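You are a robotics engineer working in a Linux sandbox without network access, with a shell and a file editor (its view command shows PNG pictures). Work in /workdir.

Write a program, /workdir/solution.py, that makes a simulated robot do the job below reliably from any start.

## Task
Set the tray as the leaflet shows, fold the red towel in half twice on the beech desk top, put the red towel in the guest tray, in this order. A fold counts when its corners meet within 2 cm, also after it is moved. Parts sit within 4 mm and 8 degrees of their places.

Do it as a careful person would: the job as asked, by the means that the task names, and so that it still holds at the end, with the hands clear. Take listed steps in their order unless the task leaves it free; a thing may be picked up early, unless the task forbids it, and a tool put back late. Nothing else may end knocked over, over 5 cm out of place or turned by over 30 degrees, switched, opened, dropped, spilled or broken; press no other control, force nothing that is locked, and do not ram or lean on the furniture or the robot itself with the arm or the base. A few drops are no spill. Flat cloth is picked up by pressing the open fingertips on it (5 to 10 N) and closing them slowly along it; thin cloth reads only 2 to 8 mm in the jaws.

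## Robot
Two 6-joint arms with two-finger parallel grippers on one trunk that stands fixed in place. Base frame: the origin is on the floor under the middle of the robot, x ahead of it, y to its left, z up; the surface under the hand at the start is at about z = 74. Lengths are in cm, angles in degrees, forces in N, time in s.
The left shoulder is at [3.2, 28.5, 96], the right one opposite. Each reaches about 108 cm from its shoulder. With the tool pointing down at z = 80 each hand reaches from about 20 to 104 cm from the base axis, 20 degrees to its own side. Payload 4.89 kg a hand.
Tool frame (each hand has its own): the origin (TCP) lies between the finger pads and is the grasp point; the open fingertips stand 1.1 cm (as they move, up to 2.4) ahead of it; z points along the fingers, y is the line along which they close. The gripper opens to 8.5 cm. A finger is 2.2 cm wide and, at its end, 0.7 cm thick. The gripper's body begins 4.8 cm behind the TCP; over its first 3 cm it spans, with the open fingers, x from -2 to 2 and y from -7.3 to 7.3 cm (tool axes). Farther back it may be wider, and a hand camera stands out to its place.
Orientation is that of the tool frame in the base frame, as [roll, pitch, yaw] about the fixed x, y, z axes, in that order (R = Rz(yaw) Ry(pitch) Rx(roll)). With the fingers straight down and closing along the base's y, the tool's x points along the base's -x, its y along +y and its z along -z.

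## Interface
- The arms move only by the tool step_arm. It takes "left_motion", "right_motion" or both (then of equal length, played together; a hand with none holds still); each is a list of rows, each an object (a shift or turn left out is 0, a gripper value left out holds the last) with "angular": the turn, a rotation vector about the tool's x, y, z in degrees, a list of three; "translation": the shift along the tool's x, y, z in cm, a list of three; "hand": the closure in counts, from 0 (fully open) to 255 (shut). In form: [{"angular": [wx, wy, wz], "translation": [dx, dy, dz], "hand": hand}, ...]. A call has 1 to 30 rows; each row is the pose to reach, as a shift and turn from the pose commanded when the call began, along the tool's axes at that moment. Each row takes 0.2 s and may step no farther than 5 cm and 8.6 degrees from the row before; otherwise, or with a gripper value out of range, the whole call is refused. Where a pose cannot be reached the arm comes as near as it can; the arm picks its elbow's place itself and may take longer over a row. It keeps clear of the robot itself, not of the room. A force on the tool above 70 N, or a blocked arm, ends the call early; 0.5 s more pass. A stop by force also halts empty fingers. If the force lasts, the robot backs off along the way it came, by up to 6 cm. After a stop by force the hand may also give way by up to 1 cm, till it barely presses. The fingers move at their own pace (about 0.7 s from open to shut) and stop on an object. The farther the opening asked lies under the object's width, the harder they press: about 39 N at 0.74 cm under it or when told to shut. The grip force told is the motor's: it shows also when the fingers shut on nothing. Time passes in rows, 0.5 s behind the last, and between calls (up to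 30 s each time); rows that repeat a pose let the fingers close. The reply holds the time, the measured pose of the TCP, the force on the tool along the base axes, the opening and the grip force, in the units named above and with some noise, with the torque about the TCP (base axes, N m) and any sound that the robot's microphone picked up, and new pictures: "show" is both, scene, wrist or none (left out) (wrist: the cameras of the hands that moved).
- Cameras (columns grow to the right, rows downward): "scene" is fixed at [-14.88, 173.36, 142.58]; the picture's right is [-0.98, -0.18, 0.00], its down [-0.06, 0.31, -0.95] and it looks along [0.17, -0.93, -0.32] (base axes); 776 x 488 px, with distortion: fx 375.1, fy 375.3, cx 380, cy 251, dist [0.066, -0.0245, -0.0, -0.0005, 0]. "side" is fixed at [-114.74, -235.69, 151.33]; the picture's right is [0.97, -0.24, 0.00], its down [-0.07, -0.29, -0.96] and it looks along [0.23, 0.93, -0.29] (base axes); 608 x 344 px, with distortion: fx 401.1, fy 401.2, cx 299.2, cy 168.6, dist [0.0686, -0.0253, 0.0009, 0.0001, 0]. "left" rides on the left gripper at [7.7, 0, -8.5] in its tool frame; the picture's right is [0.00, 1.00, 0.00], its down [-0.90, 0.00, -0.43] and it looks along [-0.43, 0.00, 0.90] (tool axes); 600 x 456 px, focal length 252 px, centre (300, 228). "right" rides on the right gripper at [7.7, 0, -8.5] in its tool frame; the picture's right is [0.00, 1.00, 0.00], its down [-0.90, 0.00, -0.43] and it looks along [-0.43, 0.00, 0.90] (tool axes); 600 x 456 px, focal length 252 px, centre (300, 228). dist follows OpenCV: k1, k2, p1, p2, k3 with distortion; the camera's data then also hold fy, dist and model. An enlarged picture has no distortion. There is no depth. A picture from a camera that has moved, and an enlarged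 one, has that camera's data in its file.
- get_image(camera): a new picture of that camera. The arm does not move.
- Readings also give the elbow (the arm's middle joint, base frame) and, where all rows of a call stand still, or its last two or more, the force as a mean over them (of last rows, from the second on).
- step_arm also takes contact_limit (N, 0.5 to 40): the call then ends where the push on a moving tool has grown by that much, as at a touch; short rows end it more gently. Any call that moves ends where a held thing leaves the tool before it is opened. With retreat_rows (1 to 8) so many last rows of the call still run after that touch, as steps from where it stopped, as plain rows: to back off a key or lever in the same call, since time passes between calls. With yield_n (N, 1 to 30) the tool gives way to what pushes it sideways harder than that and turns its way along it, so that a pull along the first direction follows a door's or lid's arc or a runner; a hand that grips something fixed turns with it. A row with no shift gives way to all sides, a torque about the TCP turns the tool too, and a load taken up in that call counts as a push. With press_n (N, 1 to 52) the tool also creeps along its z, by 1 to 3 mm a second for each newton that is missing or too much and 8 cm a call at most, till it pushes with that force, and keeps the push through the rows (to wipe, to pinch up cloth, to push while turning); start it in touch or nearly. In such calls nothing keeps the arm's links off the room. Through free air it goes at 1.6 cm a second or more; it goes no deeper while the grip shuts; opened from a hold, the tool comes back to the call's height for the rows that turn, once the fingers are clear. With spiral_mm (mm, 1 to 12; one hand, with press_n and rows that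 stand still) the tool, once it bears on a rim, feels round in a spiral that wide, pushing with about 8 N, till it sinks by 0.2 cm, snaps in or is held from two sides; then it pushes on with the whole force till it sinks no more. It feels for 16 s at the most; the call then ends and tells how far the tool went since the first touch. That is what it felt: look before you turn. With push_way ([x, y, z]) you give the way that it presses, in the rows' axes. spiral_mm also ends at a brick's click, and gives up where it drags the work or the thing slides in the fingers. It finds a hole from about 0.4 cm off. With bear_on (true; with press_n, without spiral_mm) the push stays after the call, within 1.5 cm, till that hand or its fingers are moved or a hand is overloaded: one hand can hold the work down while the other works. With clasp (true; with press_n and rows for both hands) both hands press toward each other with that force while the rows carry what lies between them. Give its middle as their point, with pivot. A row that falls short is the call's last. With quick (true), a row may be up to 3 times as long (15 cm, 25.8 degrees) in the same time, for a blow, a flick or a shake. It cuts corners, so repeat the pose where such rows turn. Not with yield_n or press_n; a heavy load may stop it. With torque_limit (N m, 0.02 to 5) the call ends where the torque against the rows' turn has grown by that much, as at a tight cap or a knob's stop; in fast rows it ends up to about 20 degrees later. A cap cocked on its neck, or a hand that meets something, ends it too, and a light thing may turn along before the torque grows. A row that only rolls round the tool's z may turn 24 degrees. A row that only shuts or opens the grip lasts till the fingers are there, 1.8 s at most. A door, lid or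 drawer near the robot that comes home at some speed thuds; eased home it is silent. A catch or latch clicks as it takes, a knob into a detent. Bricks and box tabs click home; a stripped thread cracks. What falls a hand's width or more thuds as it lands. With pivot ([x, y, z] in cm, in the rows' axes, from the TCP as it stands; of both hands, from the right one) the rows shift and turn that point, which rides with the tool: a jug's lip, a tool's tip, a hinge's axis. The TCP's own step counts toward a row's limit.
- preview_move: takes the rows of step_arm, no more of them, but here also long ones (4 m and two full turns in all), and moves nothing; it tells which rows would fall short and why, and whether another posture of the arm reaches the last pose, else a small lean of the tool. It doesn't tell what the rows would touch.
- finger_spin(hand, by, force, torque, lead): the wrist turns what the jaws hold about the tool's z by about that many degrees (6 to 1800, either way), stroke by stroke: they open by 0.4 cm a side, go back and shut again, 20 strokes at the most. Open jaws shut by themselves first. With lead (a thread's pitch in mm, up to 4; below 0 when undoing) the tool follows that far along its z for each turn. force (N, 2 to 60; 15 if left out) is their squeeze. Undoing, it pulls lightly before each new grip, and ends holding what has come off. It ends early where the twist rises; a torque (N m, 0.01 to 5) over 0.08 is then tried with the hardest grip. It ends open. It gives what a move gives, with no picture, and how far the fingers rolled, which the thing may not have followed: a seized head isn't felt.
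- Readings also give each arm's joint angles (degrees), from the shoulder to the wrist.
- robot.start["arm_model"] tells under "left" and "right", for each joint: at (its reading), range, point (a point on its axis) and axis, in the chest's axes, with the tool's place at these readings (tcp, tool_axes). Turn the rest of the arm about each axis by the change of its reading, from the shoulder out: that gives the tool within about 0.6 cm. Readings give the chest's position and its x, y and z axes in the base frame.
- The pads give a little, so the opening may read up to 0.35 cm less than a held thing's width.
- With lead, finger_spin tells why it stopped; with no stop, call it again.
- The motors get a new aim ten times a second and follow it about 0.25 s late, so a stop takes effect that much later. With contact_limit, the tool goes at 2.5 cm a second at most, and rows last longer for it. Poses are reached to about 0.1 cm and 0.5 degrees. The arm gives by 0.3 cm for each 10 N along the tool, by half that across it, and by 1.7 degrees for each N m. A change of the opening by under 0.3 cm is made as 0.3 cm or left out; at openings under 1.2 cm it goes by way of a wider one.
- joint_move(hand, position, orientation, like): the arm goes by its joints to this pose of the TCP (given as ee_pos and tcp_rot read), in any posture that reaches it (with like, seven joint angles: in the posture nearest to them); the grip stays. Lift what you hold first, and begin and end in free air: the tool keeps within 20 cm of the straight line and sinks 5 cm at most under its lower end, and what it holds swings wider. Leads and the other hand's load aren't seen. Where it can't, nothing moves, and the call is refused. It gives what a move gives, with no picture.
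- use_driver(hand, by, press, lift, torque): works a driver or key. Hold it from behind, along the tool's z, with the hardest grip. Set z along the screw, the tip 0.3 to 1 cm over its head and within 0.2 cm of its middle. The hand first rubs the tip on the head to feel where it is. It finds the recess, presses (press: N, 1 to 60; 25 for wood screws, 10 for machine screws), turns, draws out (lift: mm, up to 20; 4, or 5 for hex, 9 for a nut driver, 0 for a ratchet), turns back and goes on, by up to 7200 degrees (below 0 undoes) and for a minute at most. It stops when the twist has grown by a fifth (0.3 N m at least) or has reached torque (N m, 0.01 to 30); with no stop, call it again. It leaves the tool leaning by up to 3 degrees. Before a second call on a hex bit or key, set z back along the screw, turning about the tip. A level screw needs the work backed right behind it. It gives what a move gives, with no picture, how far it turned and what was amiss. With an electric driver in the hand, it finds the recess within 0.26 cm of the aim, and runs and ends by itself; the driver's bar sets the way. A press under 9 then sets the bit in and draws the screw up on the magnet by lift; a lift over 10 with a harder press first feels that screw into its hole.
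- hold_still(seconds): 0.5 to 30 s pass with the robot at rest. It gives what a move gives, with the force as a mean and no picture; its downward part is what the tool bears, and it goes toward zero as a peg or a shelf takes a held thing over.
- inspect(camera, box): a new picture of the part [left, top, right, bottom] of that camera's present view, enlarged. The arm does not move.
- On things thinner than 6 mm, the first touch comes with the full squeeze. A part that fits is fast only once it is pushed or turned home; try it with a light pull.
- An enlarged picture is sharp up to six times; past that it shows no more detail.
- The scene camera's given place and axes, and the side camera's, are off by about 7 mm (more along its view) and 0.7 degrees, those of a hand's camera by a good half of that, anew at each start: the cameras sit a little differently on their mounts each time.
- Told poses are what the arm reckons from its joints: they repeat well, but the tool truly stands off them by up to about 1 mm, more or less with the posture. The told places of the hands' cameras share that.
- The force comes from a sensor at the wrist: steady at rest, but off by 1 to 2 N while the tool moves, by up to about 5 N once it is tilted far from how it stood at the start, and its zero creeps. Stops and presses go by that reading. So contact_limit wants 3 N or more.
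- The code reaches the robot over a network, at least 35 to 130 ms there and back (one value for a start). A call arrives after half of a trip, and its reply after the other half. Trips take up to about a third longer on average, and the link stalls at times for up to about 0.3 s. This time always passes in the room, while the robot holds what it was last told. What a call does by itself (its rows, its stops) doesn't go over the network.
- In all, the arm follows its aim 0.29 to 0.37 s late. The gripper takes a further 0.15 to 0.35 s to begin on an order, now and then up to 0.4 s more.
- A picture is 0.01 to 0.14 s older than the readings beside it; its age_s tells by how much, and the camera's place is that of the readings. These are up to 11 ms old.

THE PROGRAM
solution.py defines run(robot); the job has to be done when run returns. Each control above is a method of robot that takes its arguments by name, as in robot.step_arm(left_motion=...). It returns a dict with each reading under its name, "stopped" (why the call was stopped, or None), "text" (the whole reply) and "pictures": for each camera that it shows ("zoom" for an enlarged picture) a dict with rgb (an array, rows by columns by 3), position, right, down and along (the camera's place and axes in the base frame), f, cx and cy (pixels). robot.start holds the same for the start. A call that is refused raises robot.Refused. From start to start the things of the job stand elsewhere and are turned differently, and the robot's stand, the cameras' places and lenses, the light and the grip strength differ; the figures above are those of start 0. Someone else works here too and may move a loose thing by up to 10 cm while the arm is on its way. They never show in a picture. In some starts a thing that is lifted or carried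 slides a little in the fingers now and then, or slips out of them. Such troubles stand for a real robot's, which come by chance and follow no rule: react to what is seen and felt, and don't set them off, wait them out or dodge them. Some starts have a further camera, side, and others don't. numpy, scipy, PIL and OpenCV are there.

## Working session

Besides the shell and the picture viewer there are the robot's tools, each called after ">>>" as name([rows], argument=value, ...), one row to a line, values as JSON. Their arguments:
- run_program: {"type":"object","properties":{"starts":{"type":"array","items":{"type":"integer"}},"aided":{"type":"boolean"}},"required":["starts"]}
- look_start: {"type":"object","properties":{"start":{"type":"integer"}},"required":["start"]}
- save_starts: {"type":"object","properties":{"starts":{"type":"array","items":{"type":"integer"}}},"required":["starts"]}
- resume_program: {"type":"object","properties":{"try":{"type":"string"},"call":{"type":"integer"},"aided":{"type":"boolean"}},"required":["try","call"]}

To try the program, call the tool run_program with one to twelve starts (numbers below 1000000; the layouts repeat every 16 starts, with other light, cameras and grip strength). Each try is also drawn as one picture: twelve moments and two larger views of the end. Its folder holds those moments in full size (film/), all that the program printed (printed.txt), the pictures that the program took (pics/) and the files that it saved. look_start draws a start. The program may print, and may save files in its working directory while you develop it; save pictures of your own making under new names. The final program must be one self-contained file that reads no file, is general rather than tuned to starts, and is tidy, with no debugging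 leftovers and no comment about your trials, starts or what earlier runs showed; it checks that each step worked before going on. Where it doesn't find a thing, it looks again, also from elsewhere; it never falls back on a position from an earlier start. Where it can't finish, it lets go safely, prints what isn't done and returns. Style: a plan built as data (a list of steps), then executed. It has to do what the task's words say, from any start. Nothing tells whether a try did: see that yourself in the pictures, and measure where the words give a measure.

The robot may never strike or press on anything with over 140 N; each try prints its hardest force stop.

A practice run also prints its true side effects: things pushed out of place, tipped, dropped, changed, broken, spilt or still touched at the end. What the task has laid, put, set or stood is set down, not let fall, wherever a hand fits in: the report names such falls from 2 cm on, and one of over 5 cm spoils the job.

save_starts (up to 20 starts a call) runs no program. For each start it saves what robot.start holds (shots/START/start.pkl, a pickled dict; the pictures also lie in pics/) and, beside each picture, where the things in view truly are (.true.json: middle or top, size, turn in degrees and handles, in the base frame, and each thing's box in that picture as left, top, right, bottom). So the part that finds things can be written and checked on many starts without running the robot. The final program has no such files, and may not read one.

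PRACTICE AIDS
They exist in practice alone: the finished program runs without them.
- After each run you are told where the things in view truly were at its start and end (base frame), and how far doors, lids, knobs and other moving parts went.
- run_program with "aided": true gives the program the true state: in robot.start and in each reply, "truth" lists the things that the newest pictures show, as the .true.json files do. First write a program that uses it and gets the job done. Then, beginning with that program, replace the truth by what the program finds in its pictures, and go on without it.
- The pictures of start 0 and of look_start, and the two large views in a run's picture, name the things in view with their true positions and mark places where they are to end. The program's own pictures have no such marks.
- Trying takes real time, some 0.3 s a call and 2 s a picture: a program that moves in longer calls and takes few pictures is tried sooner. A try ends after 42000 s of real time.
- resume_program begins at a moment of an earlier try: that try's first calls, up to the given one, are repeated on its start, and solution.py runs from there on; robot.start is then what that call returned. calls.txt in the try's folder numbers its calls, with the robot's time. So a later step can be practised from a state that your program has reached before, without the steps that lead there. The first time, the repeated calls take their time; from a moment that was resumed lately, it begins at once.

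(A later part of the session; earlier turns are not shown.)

```bash
cd /workdir && cat src/a_head.py src/b_motion.py src/f_cloth.py src/h_plan.py
```

```text
"""Set the guest tea tray, fold the red towel twice and lay it in the tray.

Lengths are in cm and angles in degrees, in the robot's base frame.  A hand's pose is the
6-vector (x, y, z, yaw, lean x, lean y): at yaw 0 the hand camera looks along +x and the jaws
close along y; the lean is the way the fingers point off the vertical, its length the angle.
"""
import itertools
from dataclasses import dataclass, replace
from functools import cached_property, partial
from typing import Callable, Optional

import cv2
import numpy as np
from scipy import ndimage, optimize
from scipy.spatial.transform import Rotation

HANDS = ("left", "right")
SIDE = {"left": 1.0, "right": -1.0}
UP = np.array([0.0, 0.0, 1.0])
TOOL_DOWN = np.diag([-1.0, 1.0, -1.0])
DESK_GUESS = 74.0
OPEN = 8.5
FINGER_WIDTH = 2.2


class Trouble(Exception):
    """A step did not work out."""


# ---------------------------------------------------------------- geometry

def unit(vector):
    return np.asarray(vector, float) / max(np.linalg.norm(vector), 1e-9)


def heading(angle):
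    return np.array([np.cos(np.radians(angle)), np.sin(np.radians(angle))])


def bearing(vector):
    return float(np.degrees(np.arctan2(vector[1], vector[0])))


def wrap(angle, period=360.0):
    return (angle + period / 2) % period - period / 2


def across(vector):
    return np.array([-vector[1], vector[0]])


def gap(a, b):
    return float(np.linalg.norm(np.asarray(a)[:2] - np.asarray(b)[:2]))


def turned(xy, about, angle):
    offset = xy - about
    return about + offset[0] * heading(angle) + offset[1] * heading(angle + 90.0)


def pose_at(xy, z, yaw=0.0, lean=(0.0, 0.0)):
    return np.array([xy[0], xy[1], z, yaw, lean[0], lean[1]], float)


def shifted(pose, xy=(0.0, 0.0), z=0.0):
    return pose + np.array([xy[0], xy[1], z, 0.0, 0.0, 0.0])


def swing(lean):
    return Rotation.from_rotvec([lean[1], -lean[0], 0.0], degrees=True).as_matrix()


def axes_of(pose):
    return swing(pose[4:]) @ Rotation.from_euler("z", pose[3], degrees=True).as_matrix() @ TOOL_DOWN


def pose_of(point, axes, near_yaw):
    lean = unit(axes[:2, 2]) * np.degrees(np.arccos(np.clip(-axes[2, 2], -1.0, 1.0)))
    yaw = bearing((swing(lean).T @ axes @ TOOL_DOWN)[:, 0])
    return pose_at(point, point[2], near_yaw + wrap(yaw - near_yaw), lean)


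def tip_length(opening):
    """How far the fingertips stand ahead of the TCP at this opening."""
    return float(np.interp(opening, [0.0, 2.0, 4.5, 5.8, 7.0, 8.5], [2.45, 2.42, 2.2, 1.98, 1.68, 1.1]))


def tip_pose(xy, z, opening, yaw=0.0, lean=(0.0, 0.0)):
    """The pose that puts the point between the fingertips at this place."""
    pose = pose_at(xy, z, yaw, lean)
    pose[:3] -= tip_length(opening) * axes_of(pose)[:, 2]
    return pose


# ---------------------------------------------------------------- the arms

class Arms:
    """Moves the hands along paths of poses and keeps the newest readings."""

    STILL = {"translation": [0.0, 0.0, 0.0], "angular": [0.0, 0.0, 0.0]}
    GIVE = 0.055  # how far the told pose lies under the measured one for each newton of push

    def __init__(self, robot):
        self.robot = robot
        self.reply = robot.start
        self.halt = None
        self.aim = dict.fromkeys(HANDS, np.zeros(6))
        self.aim = {hand: self.measured(hand) for hand in HANDS}
        self.links = {hand: self._links(hand) for hand in HANDS}

    def _links(self, hand):
        model = self.robot.start["arm_model"][hand]
        point, axis = np.array(model["point"]), np.array(model["axis"])
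        tcp, along = np.array(model["tcp"]), np.array(model["tool_axes"])[2]
        hinge = unit(axis[1])
        wrist = (tcp - point[5]) @ along
        centre = tcp - wrist * along

        def span(a, b):
            return np.linalg.norm(np.cross(a - b, hinge))

        return {"shoulder": point[0] + self.robot.start["chest position"], "wrist": wrist,
                "aside": (centre - point[0]) @ hinge, "offset": span(centre, point[4]),
                "length": span(point[3], point[1]) + span(point[4], point[3])}

    def spare_reach(self, hand, pose):
        """How much longer the arm could stretch at this pose."""
        link, along = self.links[hand], axes_of(pose)[:, 2]
        centre = pose[:3] - link["wrist"] * along - link["shoulder"]
        turn = bearing(centre) - np.degrees(np.arcsin(link["aside"] / np.linalg.norm(centre[:2])))
        hinge = np.append(across(heading(turn)), 0.0)
        elbow_end = centre - link["offset"] * unit(np.cross(along, hinge))
        return link["length"] - np.linalg.norm(np.cross(elbow_end, hinge))

    def reaching(self, hand, xy, z, yaw, opening=0.0, lean=(0.0, 0.0)):
        """The pose with the fingertips' lowest edge at this place, leaning outward no more than the reach asks for.

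        Where it can, it leans so that both fingertips stay level.
        """
        outward = unit(np.asarray(xy)[:2] - self.links[hand]["shoulder"][:2])
        if opening and abs(outward @ heading(yaw)) > 0.6:
            outward = heading(yaw) * np.sign(outward @ heading(yaw))
        for angle in np.arange(0.0, 50.0, 2.0):
            pose = tip_pose(xy, z, opening, yaw, np.asarray(lean) + angle * outward)
            if self.spare_reach(hand, pose) > 2.0:
                break
        return shifted(pose, z=FINGER_WIDTH / 2 * abs(axes_of(pose)[2, 0]))

    def measured(self, hand):
        axes = Rotation.from_euler("xyz", self.reply[hand + "_tcp_rot"], degrees=True).as_matrix()
        return pose_of(self.reply[hand + "_ee_pos"], axes, self.aim[hand][3])

    def pose(self, hand):
        """The pose that the hand was last told to hold."""
        return self.aim[hand].copy()

    def force(self, hand):
        return np.array(self.reply[hand + "_force"], float)

    def opening(self, hand):
        return float(self.reply[hand + "_opening"])

    def holds_part(self, hand):
        """Whether the jaws press on something thicker than cloth."""
        return self.reply[hand + "_grasp_force"] > 6.0 and self.opening(hand) > 1.6

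    def _step(self, rows, **options):
        self.reply = self.robot.step_arm(**{hand + "_motion": r for hand, r in rows.items()}, **options)
        errors = {hand: self.measured(hand) - self.aim[hand] for hand in rows}
        short = "press_n" not in options and any(np.linalg.norm(error[:3]) > 1.0 for error in errors.values())
        self.halt = self.reply["stopped"] or ("it fell short" if short else None)
        for hand, error in errors.items():
            self.aim[hand] = self.aim[hand] + (1.0 if self.halt or "press_n" in options else 0.25) * error
            if "press_n" in options:
                self.aim[hand][2] -= self.GIVE * max(self.force(hand)[2], 0.0)
        return bool(self.halt)

    @staticmethod
    def _counts(opening):
        return int(np.clip(round(255 * (1 - opening / OPEN)), 0, 255))

    def move(self, paths, step=4.5, opening=None, **options):
        """Play equally long lists of poses together.  Returns True if the move was stopped."""
        paths = {hand: np.vstack([self.pose(hand), path]) for hand, path in paths.items()}
        legs = np.array([np.diff(path, axis=0) for path in paths.values()])
        shift = np.linalg.norm(legs[..., :3], axis=2) / step
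        turn = np.hypot(legs[..., 3], np.linalg.norm(legs[..., 4:], axis=2)) / 7.5
        clock = np.append(0.0, np.cumsum(np.maximum(shift, turn).max(axis=0) + 1e-6))
        ticks = np.linspace(0.0, clock[-1], int(np.ceil(clock[-1])) + 1)[1:]
        if "contact_limit" not in options:
            ticks = np.append(ticks[:-1], clock[-1] - np.array([0.25 * ticks[0], 0.0]))
        for part in np.array_split(ticks, int(np.ceil(len(ticks) / 30))):
            rows = {}
            for hand, path in paths.items():
                poses = np.array([np.interp(part, clock, column) for column in path.T]).T
                rows[hand] = [self._row(self.aim[hand], pose, opening) for pose in poses]
                self.aim[hand] = poses[-1]
            if self._step(rows, **options):
                return True
        return False

    def _row(self, start, pose, opening):
        axes = axes_of(start)
        turn = Rotation.from_matrix(axes.T @ axes_of(pose)).as_rotvec(degrees=True)
        row = {"translation": (axes.T @ (pose - start)[:3]).tolist(), "angular": turn.tolist()}
        return row if opening is None else dict(row, hand=self._counts(opening))

    def grip(self, hands, *openings, **options):
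        """Take the jaws through these openings with the hands at rest."""
        rows = [dict(self.STILL, hand=self._counts(opening)) for opening in openings]
        return self._step({hand: rows for hand in hands}, **options)

    def grip_moving(self, ends, start, end, **options):
        """Change the opening slowly while the hands go to these poses."""
        rows, shares = {}, np.linspace(0.0, 1.0, int(abs(start - end) / 0.45) + 2)[1:]
        for hand, last in ends.items():
            first, self.aim[hand] = self.aim[hand], last
            rows[hand] = [self._row(first, first + share * (last - first), start + share * (end - start)) for share in shares]
        return self._step(rows, **options)

    def rest(self, hands, rows=2, **options):
        return self._step({hand: [self.STILL] * rows for hand in hands}, **options)


# ---------------------------------------------------------------- seeing the towel

TOWEL_LONG, TOWEL_SHORT = 39.3, 27.5
CHECK = 4.42  # from one stripe of the towel to the next
AHEAD, LEFT = np.array([1.0, 0.0]), np.array([0.0, 1.0])
CORNERS = np.array([[1.0, 1.0], [-1.0, 1.0], [-1.0, -1.0], [1.0, -1.0]])


def disc(radius):
    ticks = np.arange(-round(radius / CELL), round(radius / CELL) + 1) * CELL
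    return np.hypot(*np.meshgrid(ticks, ticks)) <= radius + 0.05


def within(xy, radius):
    return np.linalg.norm(GRID - xy[:2], axis=-1) < radius


@dataclass
class Corner:
    """A point of the silhouette that juts out, the way into the cloth from it, and its angle."""

    tip: np.ndarray
    inward: np.ndarray
    angle: float


@dataclass
class Box:
    """The rectangle that the silhouette fills best."""

    centre: np.ndarray
    axes: np.ndarray  # the directions of its sides: away from the robot, and to the left
    size: np.ndarray

    @property
    def skew(self):
        return bearing(self.axes[0])

    def corner(self, signs, inset=0.0):
        return self.centre + (np.asarray(signs) * (self.size / 2 - inset)) @ self.axes


class Cloth:
    """The towel's silhouette and check pattern on the work area, as one view shows them."""

    def __init__(self, bench, view, height=0.3):
        grid = plane(WORK_X, WORK_Y, bench.desk + height)
        pixels, rings = view.project(grid), bench.rings()
        crockery = (GRID[..., 0] > rings[0] - 4.5) & (GRID[..., 1] < rings[1] + 11.0)
        self.view, self.seen = view, view.sees(grid)
        red = ndimage.binary_opening(self.seen & ~crockery & (sample(view.colour("towel"), pixels) > 0.5), disc(0.4))
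        bright = sample(view.tone[..., 0], pixels)
        pale = (sample(view.colour("pale"), pixels) > 0.5) & (bright > np.sum(bright[red]) / max(red.sum(), 1) - 0.5)
        cloth = red | pale & self.seen & ndimage.binary_dilation(red, disc(1.0)) & (GRID[..., 0] > bench.front)
        patches, _ = ndimage.label(ndimage.binary_fill_holes(ndimage.binary_closing(cloth, disc(0.75))))
        self.mask = patches == 1 + np.argmax(np.bincount(patches.ravel(), minlength=2)[1:])
        self.points = GRID[self.mask]
        self.share = len(self.points) * CELL ** 2 / (TOWEL_LONG * TOWEL_SHORT)
        self.pattern = sample(view.chroma()[..., 0], pixels)

    def is_whole(self):
        return self.share > 0.08 and self.seen[ndimage.binary_dilation(self.mask, iterations=2)].all()

    def corner_at(self, tip, radius=5.0):
        near = self.mask & within(tip, radius)
        return Corner(tip, unit(GRID[near].mean(axis=0) - tip), 360.0 * near.sum() / disc(radius).sum())

    def corners(self, radius=3.5):
        kernel = disc(radius).astype(np.float32)
        cover = cv2.filter2D(self.mask.astype(np.float32), -1, kernel / kernel.sum())
        cover[~self.mask] = 1.0
        tips = (cover == ndimage.minimum_filter(cover, size=int(6.0 / CELL))) & (cover < 0.42)
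        return [self.corner_at(tip) for tip in GRID[tips]]

    def weave(self, xy, radius):
        """The direction of the uppermost stripes around a point, up to a quarter turn, and how evenly they run (0 to 1)."""
        slope = ndimage.sobel(self.pattern, 0) + 1j * ndimage.sobel(self.pattern, 1)
        slope = slope[ndimage.binary_erosion(self.mask, iterations=2) & within(xy, radius)]
        power = np.abs(slope) ** 2 + 1e-6
        mean = np.sum(slope ** 4 / power) / (power.sum() + 1e-6)
        return np.angle(mean, deg=True) / 4, abs(mean)

    def span(self, along, aside, low, high):
        """Where the cloth begins and ends along a direction, over a band of places across it."""
        position, offset = self.points @ along, self.points @ aside
        lines = [position[np.abs(offset - middle) < 0.3] for middle in np.arange(low, high, 0.25)]
        ends = [(line.min(), line.max()) for line in lines if len(line)]
        if not ends:
            raise Trouble("the towel is out of shape")
        return np.median(ends, axis=0)

    @cached_property
    def box(self):
        angle, _ = self.weave(self.points.mean(axis=0), 25.0)
        axes = np.array([heading(angle), heading(angle + 90.0)])
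        spans = np.array([self.span(along, aside, *np.percentile(self.points @ aside, (10, 90)))
                          for along, aside in (axes, axes[::-1])])
        return Box(spans.mean(axis=1) @ axes, axes, spans[:, 1] - spans[:, 0])

    def beside(self, axis, side, low=1.0, high=4.0):
        """Where the cloth begins and ends along one axis of its box, in a band inside one of the box's edges."""
        along, aside = self.box.axes[axis], side * self.box.axes[1 - axis]
        edge = self.box.centre @ aside + self.box.size[1 - axis] / 2
        return self.span(along, aside, edge - high, edge - low)

    def near_corners(self):
        """The left and the right end of the edge that is nearest to the robot."""
        tips = [self.points[np.argmax(self.points @ (-1.0, SIDE[hand]))] for hand in HANDS]
        away, corners = -across(unit(tips[0] - tips[1])), []
        for hand, tip in zip(HANDS, tips):
            outward = SIDE[hand] * across(away)
            near = self.span(away, outward, tip @ outward - 3.0, tip @ outward - 0.5)[0]
            corners.append(near * away + self.span(outward, away, near + 0.5, near + 3.0)[1] * outward)
        return corners

    def turned_corners(self):
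        """The corners of the spread towel that are turned in: where each ought to lie, and the way into the cloth from there."""
        corners = []
        for signs in CORNERS:
            edges = np.array([self.beside(axis, signs[1 - axis], 3.5, 7.0)[int(signs[axis] > 0)] for axis in (0, 1)])
            tip, outward = edges @ self.box.axes, unit(signs @ self.box.axes)
            note('      corner', signs, '%.2f' % (tip @ outward - np.max(self.points @ outward)))
            if tip @ outward - np.max(self.points @ outward) > 0.8:
                corners.append(Corner(tip, -outward, 90.0))
        return corners

    def stripe_near(self, position, along, region):
        """Where the stripe nearest to this position along a direction runs, judged from a region of the cloth."""
        region = region & ndimage.binary_erosion(self.mask & self.seen, iterations=2)
        if region.sum() * CELL ** 2 < 10.0:
            raise Trouble("the towel's stripes are not to be seen")
        phase = 2 * np.pi * (GRID[region] @ along - position) / CHECK
        waves = np.column_stack([wave(order * phase) for order in (1, 2, 0) for wave in (np.cos, np.sin)])
        return position + CHECK * bearing(-np.linalg.lstsq(waves, self.pattern[region], rcond=None)[0]) / 360.0

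    def stripes_along(self, start, end):
        """How plainly unbroken stripes run beside this line, as they do beside an edge that lies uppermost."""
        along = unit(end - start)
        inward = across(along) * np.sign((self.points.mean(axis=0) - start) @ across(along))
        way, depth = (GRID - start) @ along, (GRID - start) @ inward
        band = ndimage.binary_erosion(self.mask, iterations=2) & (way > 2.0) & (way < gap(start, end) - 9.0) & (np.abs(depth - 3.5) < 3.5)
        if band.sum() * CELL ** 2 < 60.0:
            return 0.0
        values = (self.pattern[band] - self.pattern[band].mean()) / self.pattern[band].std()
        return max(abs(np.mean(values * np.exp(2j * np.pi * (depth + slope * way)[band] / period)))
                   for period in np.arange(3.6, 4.9, 0.2) for slope in np.linspace(-0.08, 0.08, 9))

    def neatness(self, corner):
        return self.weave(corner.tip + 3.5 * corner.inward, 3.5)[1]

    def free_edge(self):
        """The left and the right corner of a long edge that lies uppermost across the desk, or None."""
        choices = []
        for first, second in itertools.permutations(self.corners(), 2):
            length = gap(first.tip, second.tip)
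            if 32.0 < length < 42.0 and abs(first.tip[1] - second.tip[1]) > 0.6 * length and self.neatness(first) > 0.38:
                stripes = self.stripes_along(first.tip, second.tip)
                score = stripes + 0.5 * (self.neatness(first) + self.neatness(second)) - 0.015 * abs(length - TOWEL_LONG)
                score += 0.15 * (self.share > 0.75 and first.tip[0] > self.box.centre[0])
                if stripes > 0.27:
                    choices.append((score - 0.004 * max(second.angle - 100.0, 0.0), first, second))
        if choices:
            return sorted(max(choices, key=lambda choice: choice[0])[1:], key=lambda corner: -corner.tip[1])


# ---------------------------------------------------------------- the plan

@dataclass(frozen=True)
class Step:
    """One step of the job.  A step on the towel has a test that tells from the last look at it whether its result holds."""

    name: str
    action: Callable
    holds: Optional[Callable] = None


LEAFLET = (Seat(CUP, BIG_RING, 0.0), Seat(STRAINER, CUP, 3.2), Seat(LID, STRAINER, 4.3), Seat(POT, SMALL_RING, 0.0, -45.0))

PLAN = [
    Step("find the tea things", survey),
    *(Step(f"set the {seat.part.name} in the {seat.base.name}", partial(set_part, seat=seat)) for seat in LEAFLET),
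    Step("spread the towel out", spread_towel, lies_open),
    Step("smooth its corners", smooth_towel, lies_flat),
    Step("fold it in half", fold_once, is_halved),
    Step("fold it in half again", fold_twice, is_quartered),
    Step("lay it in the tray", stow_towel, is_stowed),
]
SETBACKS = 8


def free_hands(bench):
    """Set down what the hands hold, and take them clear."""
    arms = bench.arms
    if arms.holds_part("right"):
        let_down(bench)
    aloft = [hand for hand in HANDS if holds_cloth(bench, hand) and arms.pose(hand)[2] > bench.desk + 7.0][:1]
    for hand in reversed(HANDS):
        if hand not in aloft:
            arms.grip([hand], max(arms.opening(hand), 5.0))
            along = axes_of(arms.pose(hand))[:, 2]
            back = bench.within_reach(hand, shifted(arms.pose(hand), -5.0 * along[:2], -5.0 * along[2]))
            high = bench.within_reach(hand, shifted(back, z=max(bench.desk + 18.0 - back[2], 0.0)))
            arms.move({hand: [back, high, bench.parked(hand)]}, step=3.5)
    for hand in aloft:
        lay_on_desk(bench, hand)


def step_to_repeat(bench, index):
    """After a setback: the last step up to this one that can start from the towel as it now lies."""
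    if PLAN[index - 1].holds and PLAN[index].holds:
        see_towel(bench, "right", bench.cloth.box.centre, 0.5)
        while PLAN[index - 1].holds and not PLAN[index - 1].holds(bench):
            index -= 1
    return index


def run(robot):
    bench, index, setbacks, shaken = Bench(robot), 0, 0, False
    while index < len(PLAN) and setbacks <= SETBACKS:
        try:
            if shaken:
                free_hands(bench)
                index, shaken = step_to_repeat(bench, index), False
            step = PLAN[index]
            note('STEP', step.name)
            step.action(bench)
            if step.holds and not step.holds(bench):
                raise Trouble("the towel does not lie as it should")
            dump(bench)
            index += 1
        except (Trouble, robot.Refused) as trouble:
            print(f"setback in '{PLAN[index].name}': {trouble}")
            note('SETBACK', trouble)
            setbacks, shaken = setbacks + 1, True
    if index < len(PLAN):
        print("not done:", "; ".join(step.name for step in PLAN[index:]))
        free_hands(bench)
```

```bash
cd /workdir && cat src/d_bench.py build.py dev/e_all.py dev/common.py dev/debug.py dev/e_s.py; cat dev/story.py
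```

```text
# ---------------------------------------------------------------- the work place

class Bench:
    """The robot at the desk, with all that it has found out about the place."""

    def __init__(self, robot):
        self.robot = robot
        self.arms = Arms(robot)
        self.cameras = {hand: Camera() for hand in HANDS}
        self.desk = DESK_GUESS
        self.places = {}
        self.seated = []
        self.wood = None
        self.front = None
        self.cloth = None
        self.folded = False
        self.pinched = None  # where the corner lies by which the towel was last drawn out
        self.stripe = 0.0  # how far beyond the towel's middle a stripe runs
        self.farther = 0.0  # how much farther the towel is to jut out, after the jaws have missed a layer

    def shown(self, hand):
        """The picture that came with the last move."""
        return View(self.arms.reply["pictures"][hand], self.cameras[hand], self.arms.opening(hand))

    def look(self, hand):
        picture = self.robot.get_image(camera=hand)["pictures"][hand]
        return View(picture, self.cameras[hand], self.arms.opening(hand))

    def go(self, hand, *poses, **options):
        if self.arms.move({hand: list(poses)}, **options):
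            raise Trouble(f"the {hand} hand was stopped: {self.arms.halt}")

    def go_both(self, paths, **options):
        if self.arms.move(paths, **options):
            raise Trouble(f"the hands were stopped: {self.arms.halt}")

    def raised(self, hand, height):
        pose = self.arms.pose(hand)
        pose[2] = max(pose[2], self.desk + height)
        return self.within_reach(hand, pose)

    def within_reach(self, hand, pose, spare=1.5):
        """The pose, drawn in toward the shoulder as far as the arm needs."""
        inward = unit(self.arms.links[hand]["shoulder"][:2] - pose[:2])
        while self.arms.spare_reach(hand, pose) < spare:
            pose = shifted(pose, 0.5 * inward)
        return pose

    def view_from(self, hand, xy, height, yaw=0.0):
        pose = self.within_reach(hand, pose_at(xy, self.desk + height, yaw))
        self.go(hand, self.raised(hand, min(height, 16.0)), pose, opening=OPEN, show="wrist")
        return self.shown(hand)

    def overview(self):
        """Both hands look down on the whole desk."""
        paths = {hand: [self.raised(hand, 16.0), pose_at((77.0, 23.0 * SIDE[hand]), self.desk + 42.0)] for hand in HANDS}
        self.go_both(paths, opening=OPEN, show="wrist")
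        views = [self.shown(hand) for hand in HANDS]
        for view in views:
            view.learn_tint(self.desk)
        self.wood = bare_wood(views, self.desk)
        return views

    def parked(self, hand):
        return pose_at((62.0, 42.0 * SIDE[hand]), self.desk + 28.0)

    def rings(self):
        """The point between the tray's two rings."""
        return np.mean([self.places[ring][:2] for ring in RINGS], axis=0)

    def bare_spot(self, near, but=None):
        """A place near this one with bare desk top all round it, and no part (but one) between it and the front edge."""
        room = np.minimum(ndimage.distance_transform_edt(np.pad(self.wood, 1))[1:-1, 1:-1] * CELL, 8.0)
        for shape, place in self.places.items():
            if shape is not but:
                room = np.minimum(room, np.linalg.norm(np.minimum(GRID - place[:2], (0.0, np.inf)), axis=-1) - 3.0)
        room -= 0.15 * np.linalg.norm(GRID - near, axis=-1)
        return GRID[np.unravel_index(np.argmax(room), room.shape)]


def bare_wood(views, desk):
    """The cells of the work area where some view shows bare desk top."""
    grid = plane(WORK_X, WORK_Y, desk)
    wood = np.zeros(grid.shape[:2], bool)
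    for view in views:
        wood |= view.sees(grid) & (sample(view.colour("wood"), view.project(grid)) > 0.5)
    return ndimage.binary_opening(wood, iterations=3)


def front_edge(views, desk):
    """The x at which the desk top begins."""
    wood = bare_wood(views, desk)[:, np.abs(WORK_Y) < 20.0]
    return float(np.median(WORK_X[np.argmax(wood, axis=0)])) + 2 * CELL


def find_things(views, desk):
    found = {}
    for shapes, foot in (((CUP, LID), desk), ((STRAINER, POT), desk), (RINGS, desk + TRAY_FLOOR)):
        found.update(spot_all(shapes, views, foot, taken=[place for place, _ in found.values()]))
    return {shape: place for shape, (place, score) in found.items() if score > 0.3}


def feel_desk(bench):
    """Touch a bare spot of the desk with the open fingertips."""
    arms, xy = bench.arms, bench.bare_spot((70.0, -12.0))
    bench.go("right", *(tip_pose(xy, bench.desk + height, OPEN) for height in (10.0, 2.0)))
    if arms.move({"right": [tip_pose(xy, bench.desk - 2.0, OPEN)]}, step=0.25, contact_limit=4.0):
        arms.rest(["right"])
        give = 0.03 * max(arms.reply["right_force"][2], 0.0)
        bench.desk = arms.measured("right")[2] - tip_length(OPEN) + 0.3 * give
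    bench.go("right", bench.raised("right", 14.0))


def survey(bench):
    """Find the parts and the rings from several sides, and calibrate the hand cameras on them."""
    views = bench.overview()
    for xy in ((70.0, -38.0), (80.0, -8.0), (62.0, -20.0), None):
        bench.places = find_things(views, bench.desk)
        missing = [shape.name for shape in PARTS + RINGS if shape not in bench.places]
        if not missing:
            break
        if xy is None:
            raise Trouble("not found: " + ", ".join(missing))
        views.append(bench.view_from("right", xy, 34.0))
    feel_desk(bench)
    parts, rings = (np.mean([bench.places[shape][:2] for shape in group], axis=0) for group in (PARTS, RINGS))
    views += [bench.view_from("right", parts, height, yaw) for height, yaw in ((19.0, 70.0), (21.0, -70.0))]
    ring_view = bench.view_from("right", rings + (-4.0, 2.0), 16.0, -10.0)
    bench.go("right", bench.parked("right"))
    views += [bench.view_from("left", parts + (-3.0, 7.0), height, yaw) for height, yaw in ((19.0, -90.0), (21.0, 40.0))]
    bench.go("left", bench.parked("left"))
    bench.places.update(find_things(views, bench.desk))
    for ring, (place, score) in spot_all(RINGS, [ring_view], bench.desk + TRAY_FLOOR).items():
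        if score > 0.3:
            bench.places[ring] = place
    calibrate(views + [ring_view], bench.places)
    bench.front = front_edge(views[:2], bench.desk)
"""usage: build.py [experiment file]: joins src/*.py (plus dev/debug.py and the experiment) into solution.py"""
import sys,glob
code=''.join(open(f).read() for f in sorted(glob.glob('/workdir/src/*.py')))
open('/workdir/dev/lib.py','w').write(code)
if len(sys.argv)>1:
    code+='\n\n'+open('/workdir/dev/debug.py').read()+'\n\n'+open('/workdir/dev/common.py').read()+'\n\n'+open(sys.argv[1]).read()
compile(code,'solution.py','exec')
open('/workdir/solution.py','w').write(code)
SETBACKS=3
_run=run
_spread=spread_towel
class Enough(Exception): pass
def spread_once(bench):
    if (bench.folded or getattr(bench,'nspread',0)>2) and not REDO: raise Enough()
    bench.nspread=getattr(bench,'nspread',0)+1
    _spread(bench)
REDO=False
PLAN=[Step(s.name,spread_once,s.holds) if s.action is _spread else s for s in PLAN]
def scene_zoom(bench,xyz,half=22.0):
    try:
        p=Spy.me.start['pictures']['scene']; A=np.array([p['right'],p['down'],p['along']]); l=A@(np.array(xyz)-p['position'])
        c=np.array([p['cx'],p['cy']])+p['f']*l[:2]/l[2]; h=np.array([1.4,1.0])*half*p['f']/l[2]
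        bench.robot.inspect(camera='scene',box=[int(x) for x in (*(c-h),*(c+h))])
    except Exception as e: note('zoom',repr(e))
_carry=carry
def carry(bench,paths,**k):
    _carry(bench,paths,**k)
    if bench.folded:
        p=bench.arms.pose('right'); scene_zoom(bench,(p[0],p[1],(p[2]+bench.desk)/2),max(16.0,(p[2]-bench.desk)/2+8))
_turn=turn_over
def turn_over(bench):
    bench.nturn=getattr(bench,'nturn',0)+1
    if bench.nturn>4: raise Enough()
    _turn(bench)
def run(robot):
    try: _run(Spy(robot))
    except Enough: print('stopped instead of spreading again')
def dump(bench):
    pickle.dump(dict(desk=bench.desk,places={s.name:p for s,p in bench.places.items()},cams={h:(c.mount,c.tint) for h,c in bench.cameras.items()},wood=bench.wood,front=bench.front),open('state.pkl','wb'))
def resume(robot,d):
    bench=Bench.__new__(Bench); st=pickle.load(open(d+'/state.pkl','rb'))
    if 'arm_model' not in robot.start:
        s0=pickle.load(open('/workdir/shots/0/start.pkl','rb')); robot.start=dict(s0,**robot.start)
    bench.__init__(robot); bench.desk=st['desk']; bench.wood=st['wood']
    bench.front=st.get('front',57.3)
    for h,(m,t) in st['cams'].items(): bench.cameras[h].mount=m; bench.cameras[h].tint=t
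    bench.places={s:st['places'][s.name] for s in PARTS+RINGS}; bench.seated=list(PARTS); dump(bench)
    return bench
def corners(): return np.array(Spy.me.truth['red towel']['own_corners'])
def snapshot(bench,hand,cloth):
    if cloth.share<0.02: return
    v=cloth.view; px=v.project(np.column_stack([cloth.points,np.full(len(cloth.points),bench.desk)])); lo,hi=px.min(0)-20,px.max(0)+20
    c=(lo+hi)/2; h=max((hi-lo)[0]/2,(hi-lo)[1]/2*600/456); h=np.array([h,h*456/600]); c=np.clip(c,h,v.size-h)
    try: bench.robot.inspect(camera=hand,box=[int(x) for x in (*(c-h),*(c+h))])
    except Exception as e: note('zoom',e)
    if 'red towel' in Spy.me.truth:
        C=corners(); d=np.linalg.norm(C[:,None]-C[None],axis=-1); note('   TRUTH',str(C.tolist()).replace(' ',''),'sides %.1f %.1f / %.1f %.1f diag %.1f %.1f all %.2f'%(d[0,1],d[2,3],d[0,3],d[1,2],d[0,2],d[1,3],d.max()))
import time, pickle, os
def truth(r):
    t=r.get('truth') or []
    if isinstance(t,dict): t=t.get('things',t)
    return {(x['name']+('_top' if 'top' in x else '')):x for x in t}
class Spy:
    """Logs every call to log.txt and keeps every reply that has pictures."""
    def __init__(s,robot):
        s.robot=robot; s.start=robot.start; s.Refused=robot.Refused; s.n=0; s.t0=time.time(); s.f=open('log.txt','a'); s.truth=truth(robot.start)
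        Spy.me=s
    def note(s,*a):
        print(*a,file=s.f,flush=True)
    def __getattr__(s,name):
        def call(**k):
            r=getattr(s.robot,name)(**k); s.n+=1
            line='#%d %.0fs %s'%(s.n,time.time()-s.t0,name)
            if 't' in r: line+=' t=%.1f'%r['t']
            for h in HANDS:
                if h+'_motion' in k and h+'_ee_pos' in r:
                    line+=' | %s%d %s %s F%s o%.2f g%.0f'%(h[0],len(k[h+'_motion']),r[h+'_ee_pos'],r[h+'_tcp_rot'],r[h+'_force'],r[h+'_opening'],r[h+'_grasp_force'])
            line+=' '+' '.join('%s=%s'%(a,b) for a,b in k.items() if 'motion' not in a)
            if r.get('stopped'): line+=' STOP '+r['stopped'][:70]
            extra=[l for l in r['text'].split('\n') if not l.startswith(('t:','left_','right_','chest','left joints','right joints','stopped')) and ' times; ' not in l and l.strip()]
            if extra: line+=' TEXT '+' / '.join(extra)[:300]
            s.note(line)
            if r.get('pictures'):
                pickle.dump(r,open('reply_%03d.pkl'%s.n,'wb'))
                T=truth(r); s.truth.update(T)
                t=T.get('red towel')
                if t and (t['own_corners']!=getattr(s,'was',None)):
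                    s.was=t['own_corners']; s.note('      towel',t['own_corners'],t['lies_open'],t['top_z'])
            return r
        return call
def note(*a): Spy.me.note(*a)
_aside=lay_aside
def shift_after(line,end):
    line.go((end + (3.5, -27.0), 21.0), angle=0.0)
    way = (((3.5, -25.0), 18.5), ((3.5, -12.0), 10.5), ((3.5, -4.0), 2.5), ((3.5, 0.0), 0.7))
    line.go(*((end + offset, height) for offset, height in way), angle=0.0)
    note('   S3 laid')
    line.go((end+(-0.8,0),0.7),angle=0.0)
    note('   S3 shifted')
    line.go((end,0.7),angle=0.0)
    note('   S3 back')
def lay_aside(line,end):
    order=[_aside,shift_after]
    if int(abs(Spy.me.start['left_ee_pos'][0]*100+Spy.me.start['right_ee_pos'][1]*100))%2: order.reverse()
    note('   VARIANT',order[0].__name__); order[0](line,end)
    line.go((end+(3.5,-12.0),14.0),angle=0.0)
    note('   VARIANT',order[1].__name__); order[1](line,end)
"""story.py FROM RUN_start...: notes with compact corner truth (pair gaps)"""
import sys,re,ast,numpy as np
for r in sys.argv[2:]:
    L=open('/workdir/runs/%s/log.txt'%r).read().split('\n'); on=False; out=['== '+r]; last=None; half=False; n=0
    for l in L:
        m=re.match(r'#(\d+)',l)
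        if m: n=int(m.group(1))
        if l.startswith('STEP'):
            on=on or re.match('STEP '+sys.argv[1],l)
        if not on: continue
        m=re.search(r'^ +towel (\[\[.*\]\])',l)
        if m:
            C=np.array(ast.literal_eval(m.group(1))); d=np.linalg.norm(C[:,None]-C[None],axis=-1)
            if d.max()<8:
                o=C-C.mean(0); s='#%d ALL %.1f '%(n,d.max())+' '.join('(%.1f,%.1f,%.1f)'%tuple(x) for x in o)+' @%.1f,%.1f,%.1f'%tuple(C.mean(0))
            elif d[0,3]<6 and d[1,2]<6: s='#%d 0-3 (%.1f,%.1f,%.1f)@%.1f,%.1f 1-2 (%.1f,%.1f,%.1f)@%.1f,%.1f'%(n,*(C[0]-C[3]),*C[0,:2],*(C[1]-C[2]),*C[1,:2])
            else: continue
            out.append('\n  '+s)
        elif l.startswith('STEP'): out.append('\n'+l)
        elif 'STOP' in l and 'contact_limit' not in l: out.append('| #%d '%n+l[l.index('STOP'):][:80])
        elif 'inspect' in l and 'scene' not in l: out.append('| z%d'%n)
        elif not l.startswith('#') and 'TRUTH' not in l and 'touch' not in l and l.strip(): out.append('| '+re.sub(r'\s+',' ',l.strip()).replace('np.float64','').replace('array',''))
    print(' '.join(out))
```

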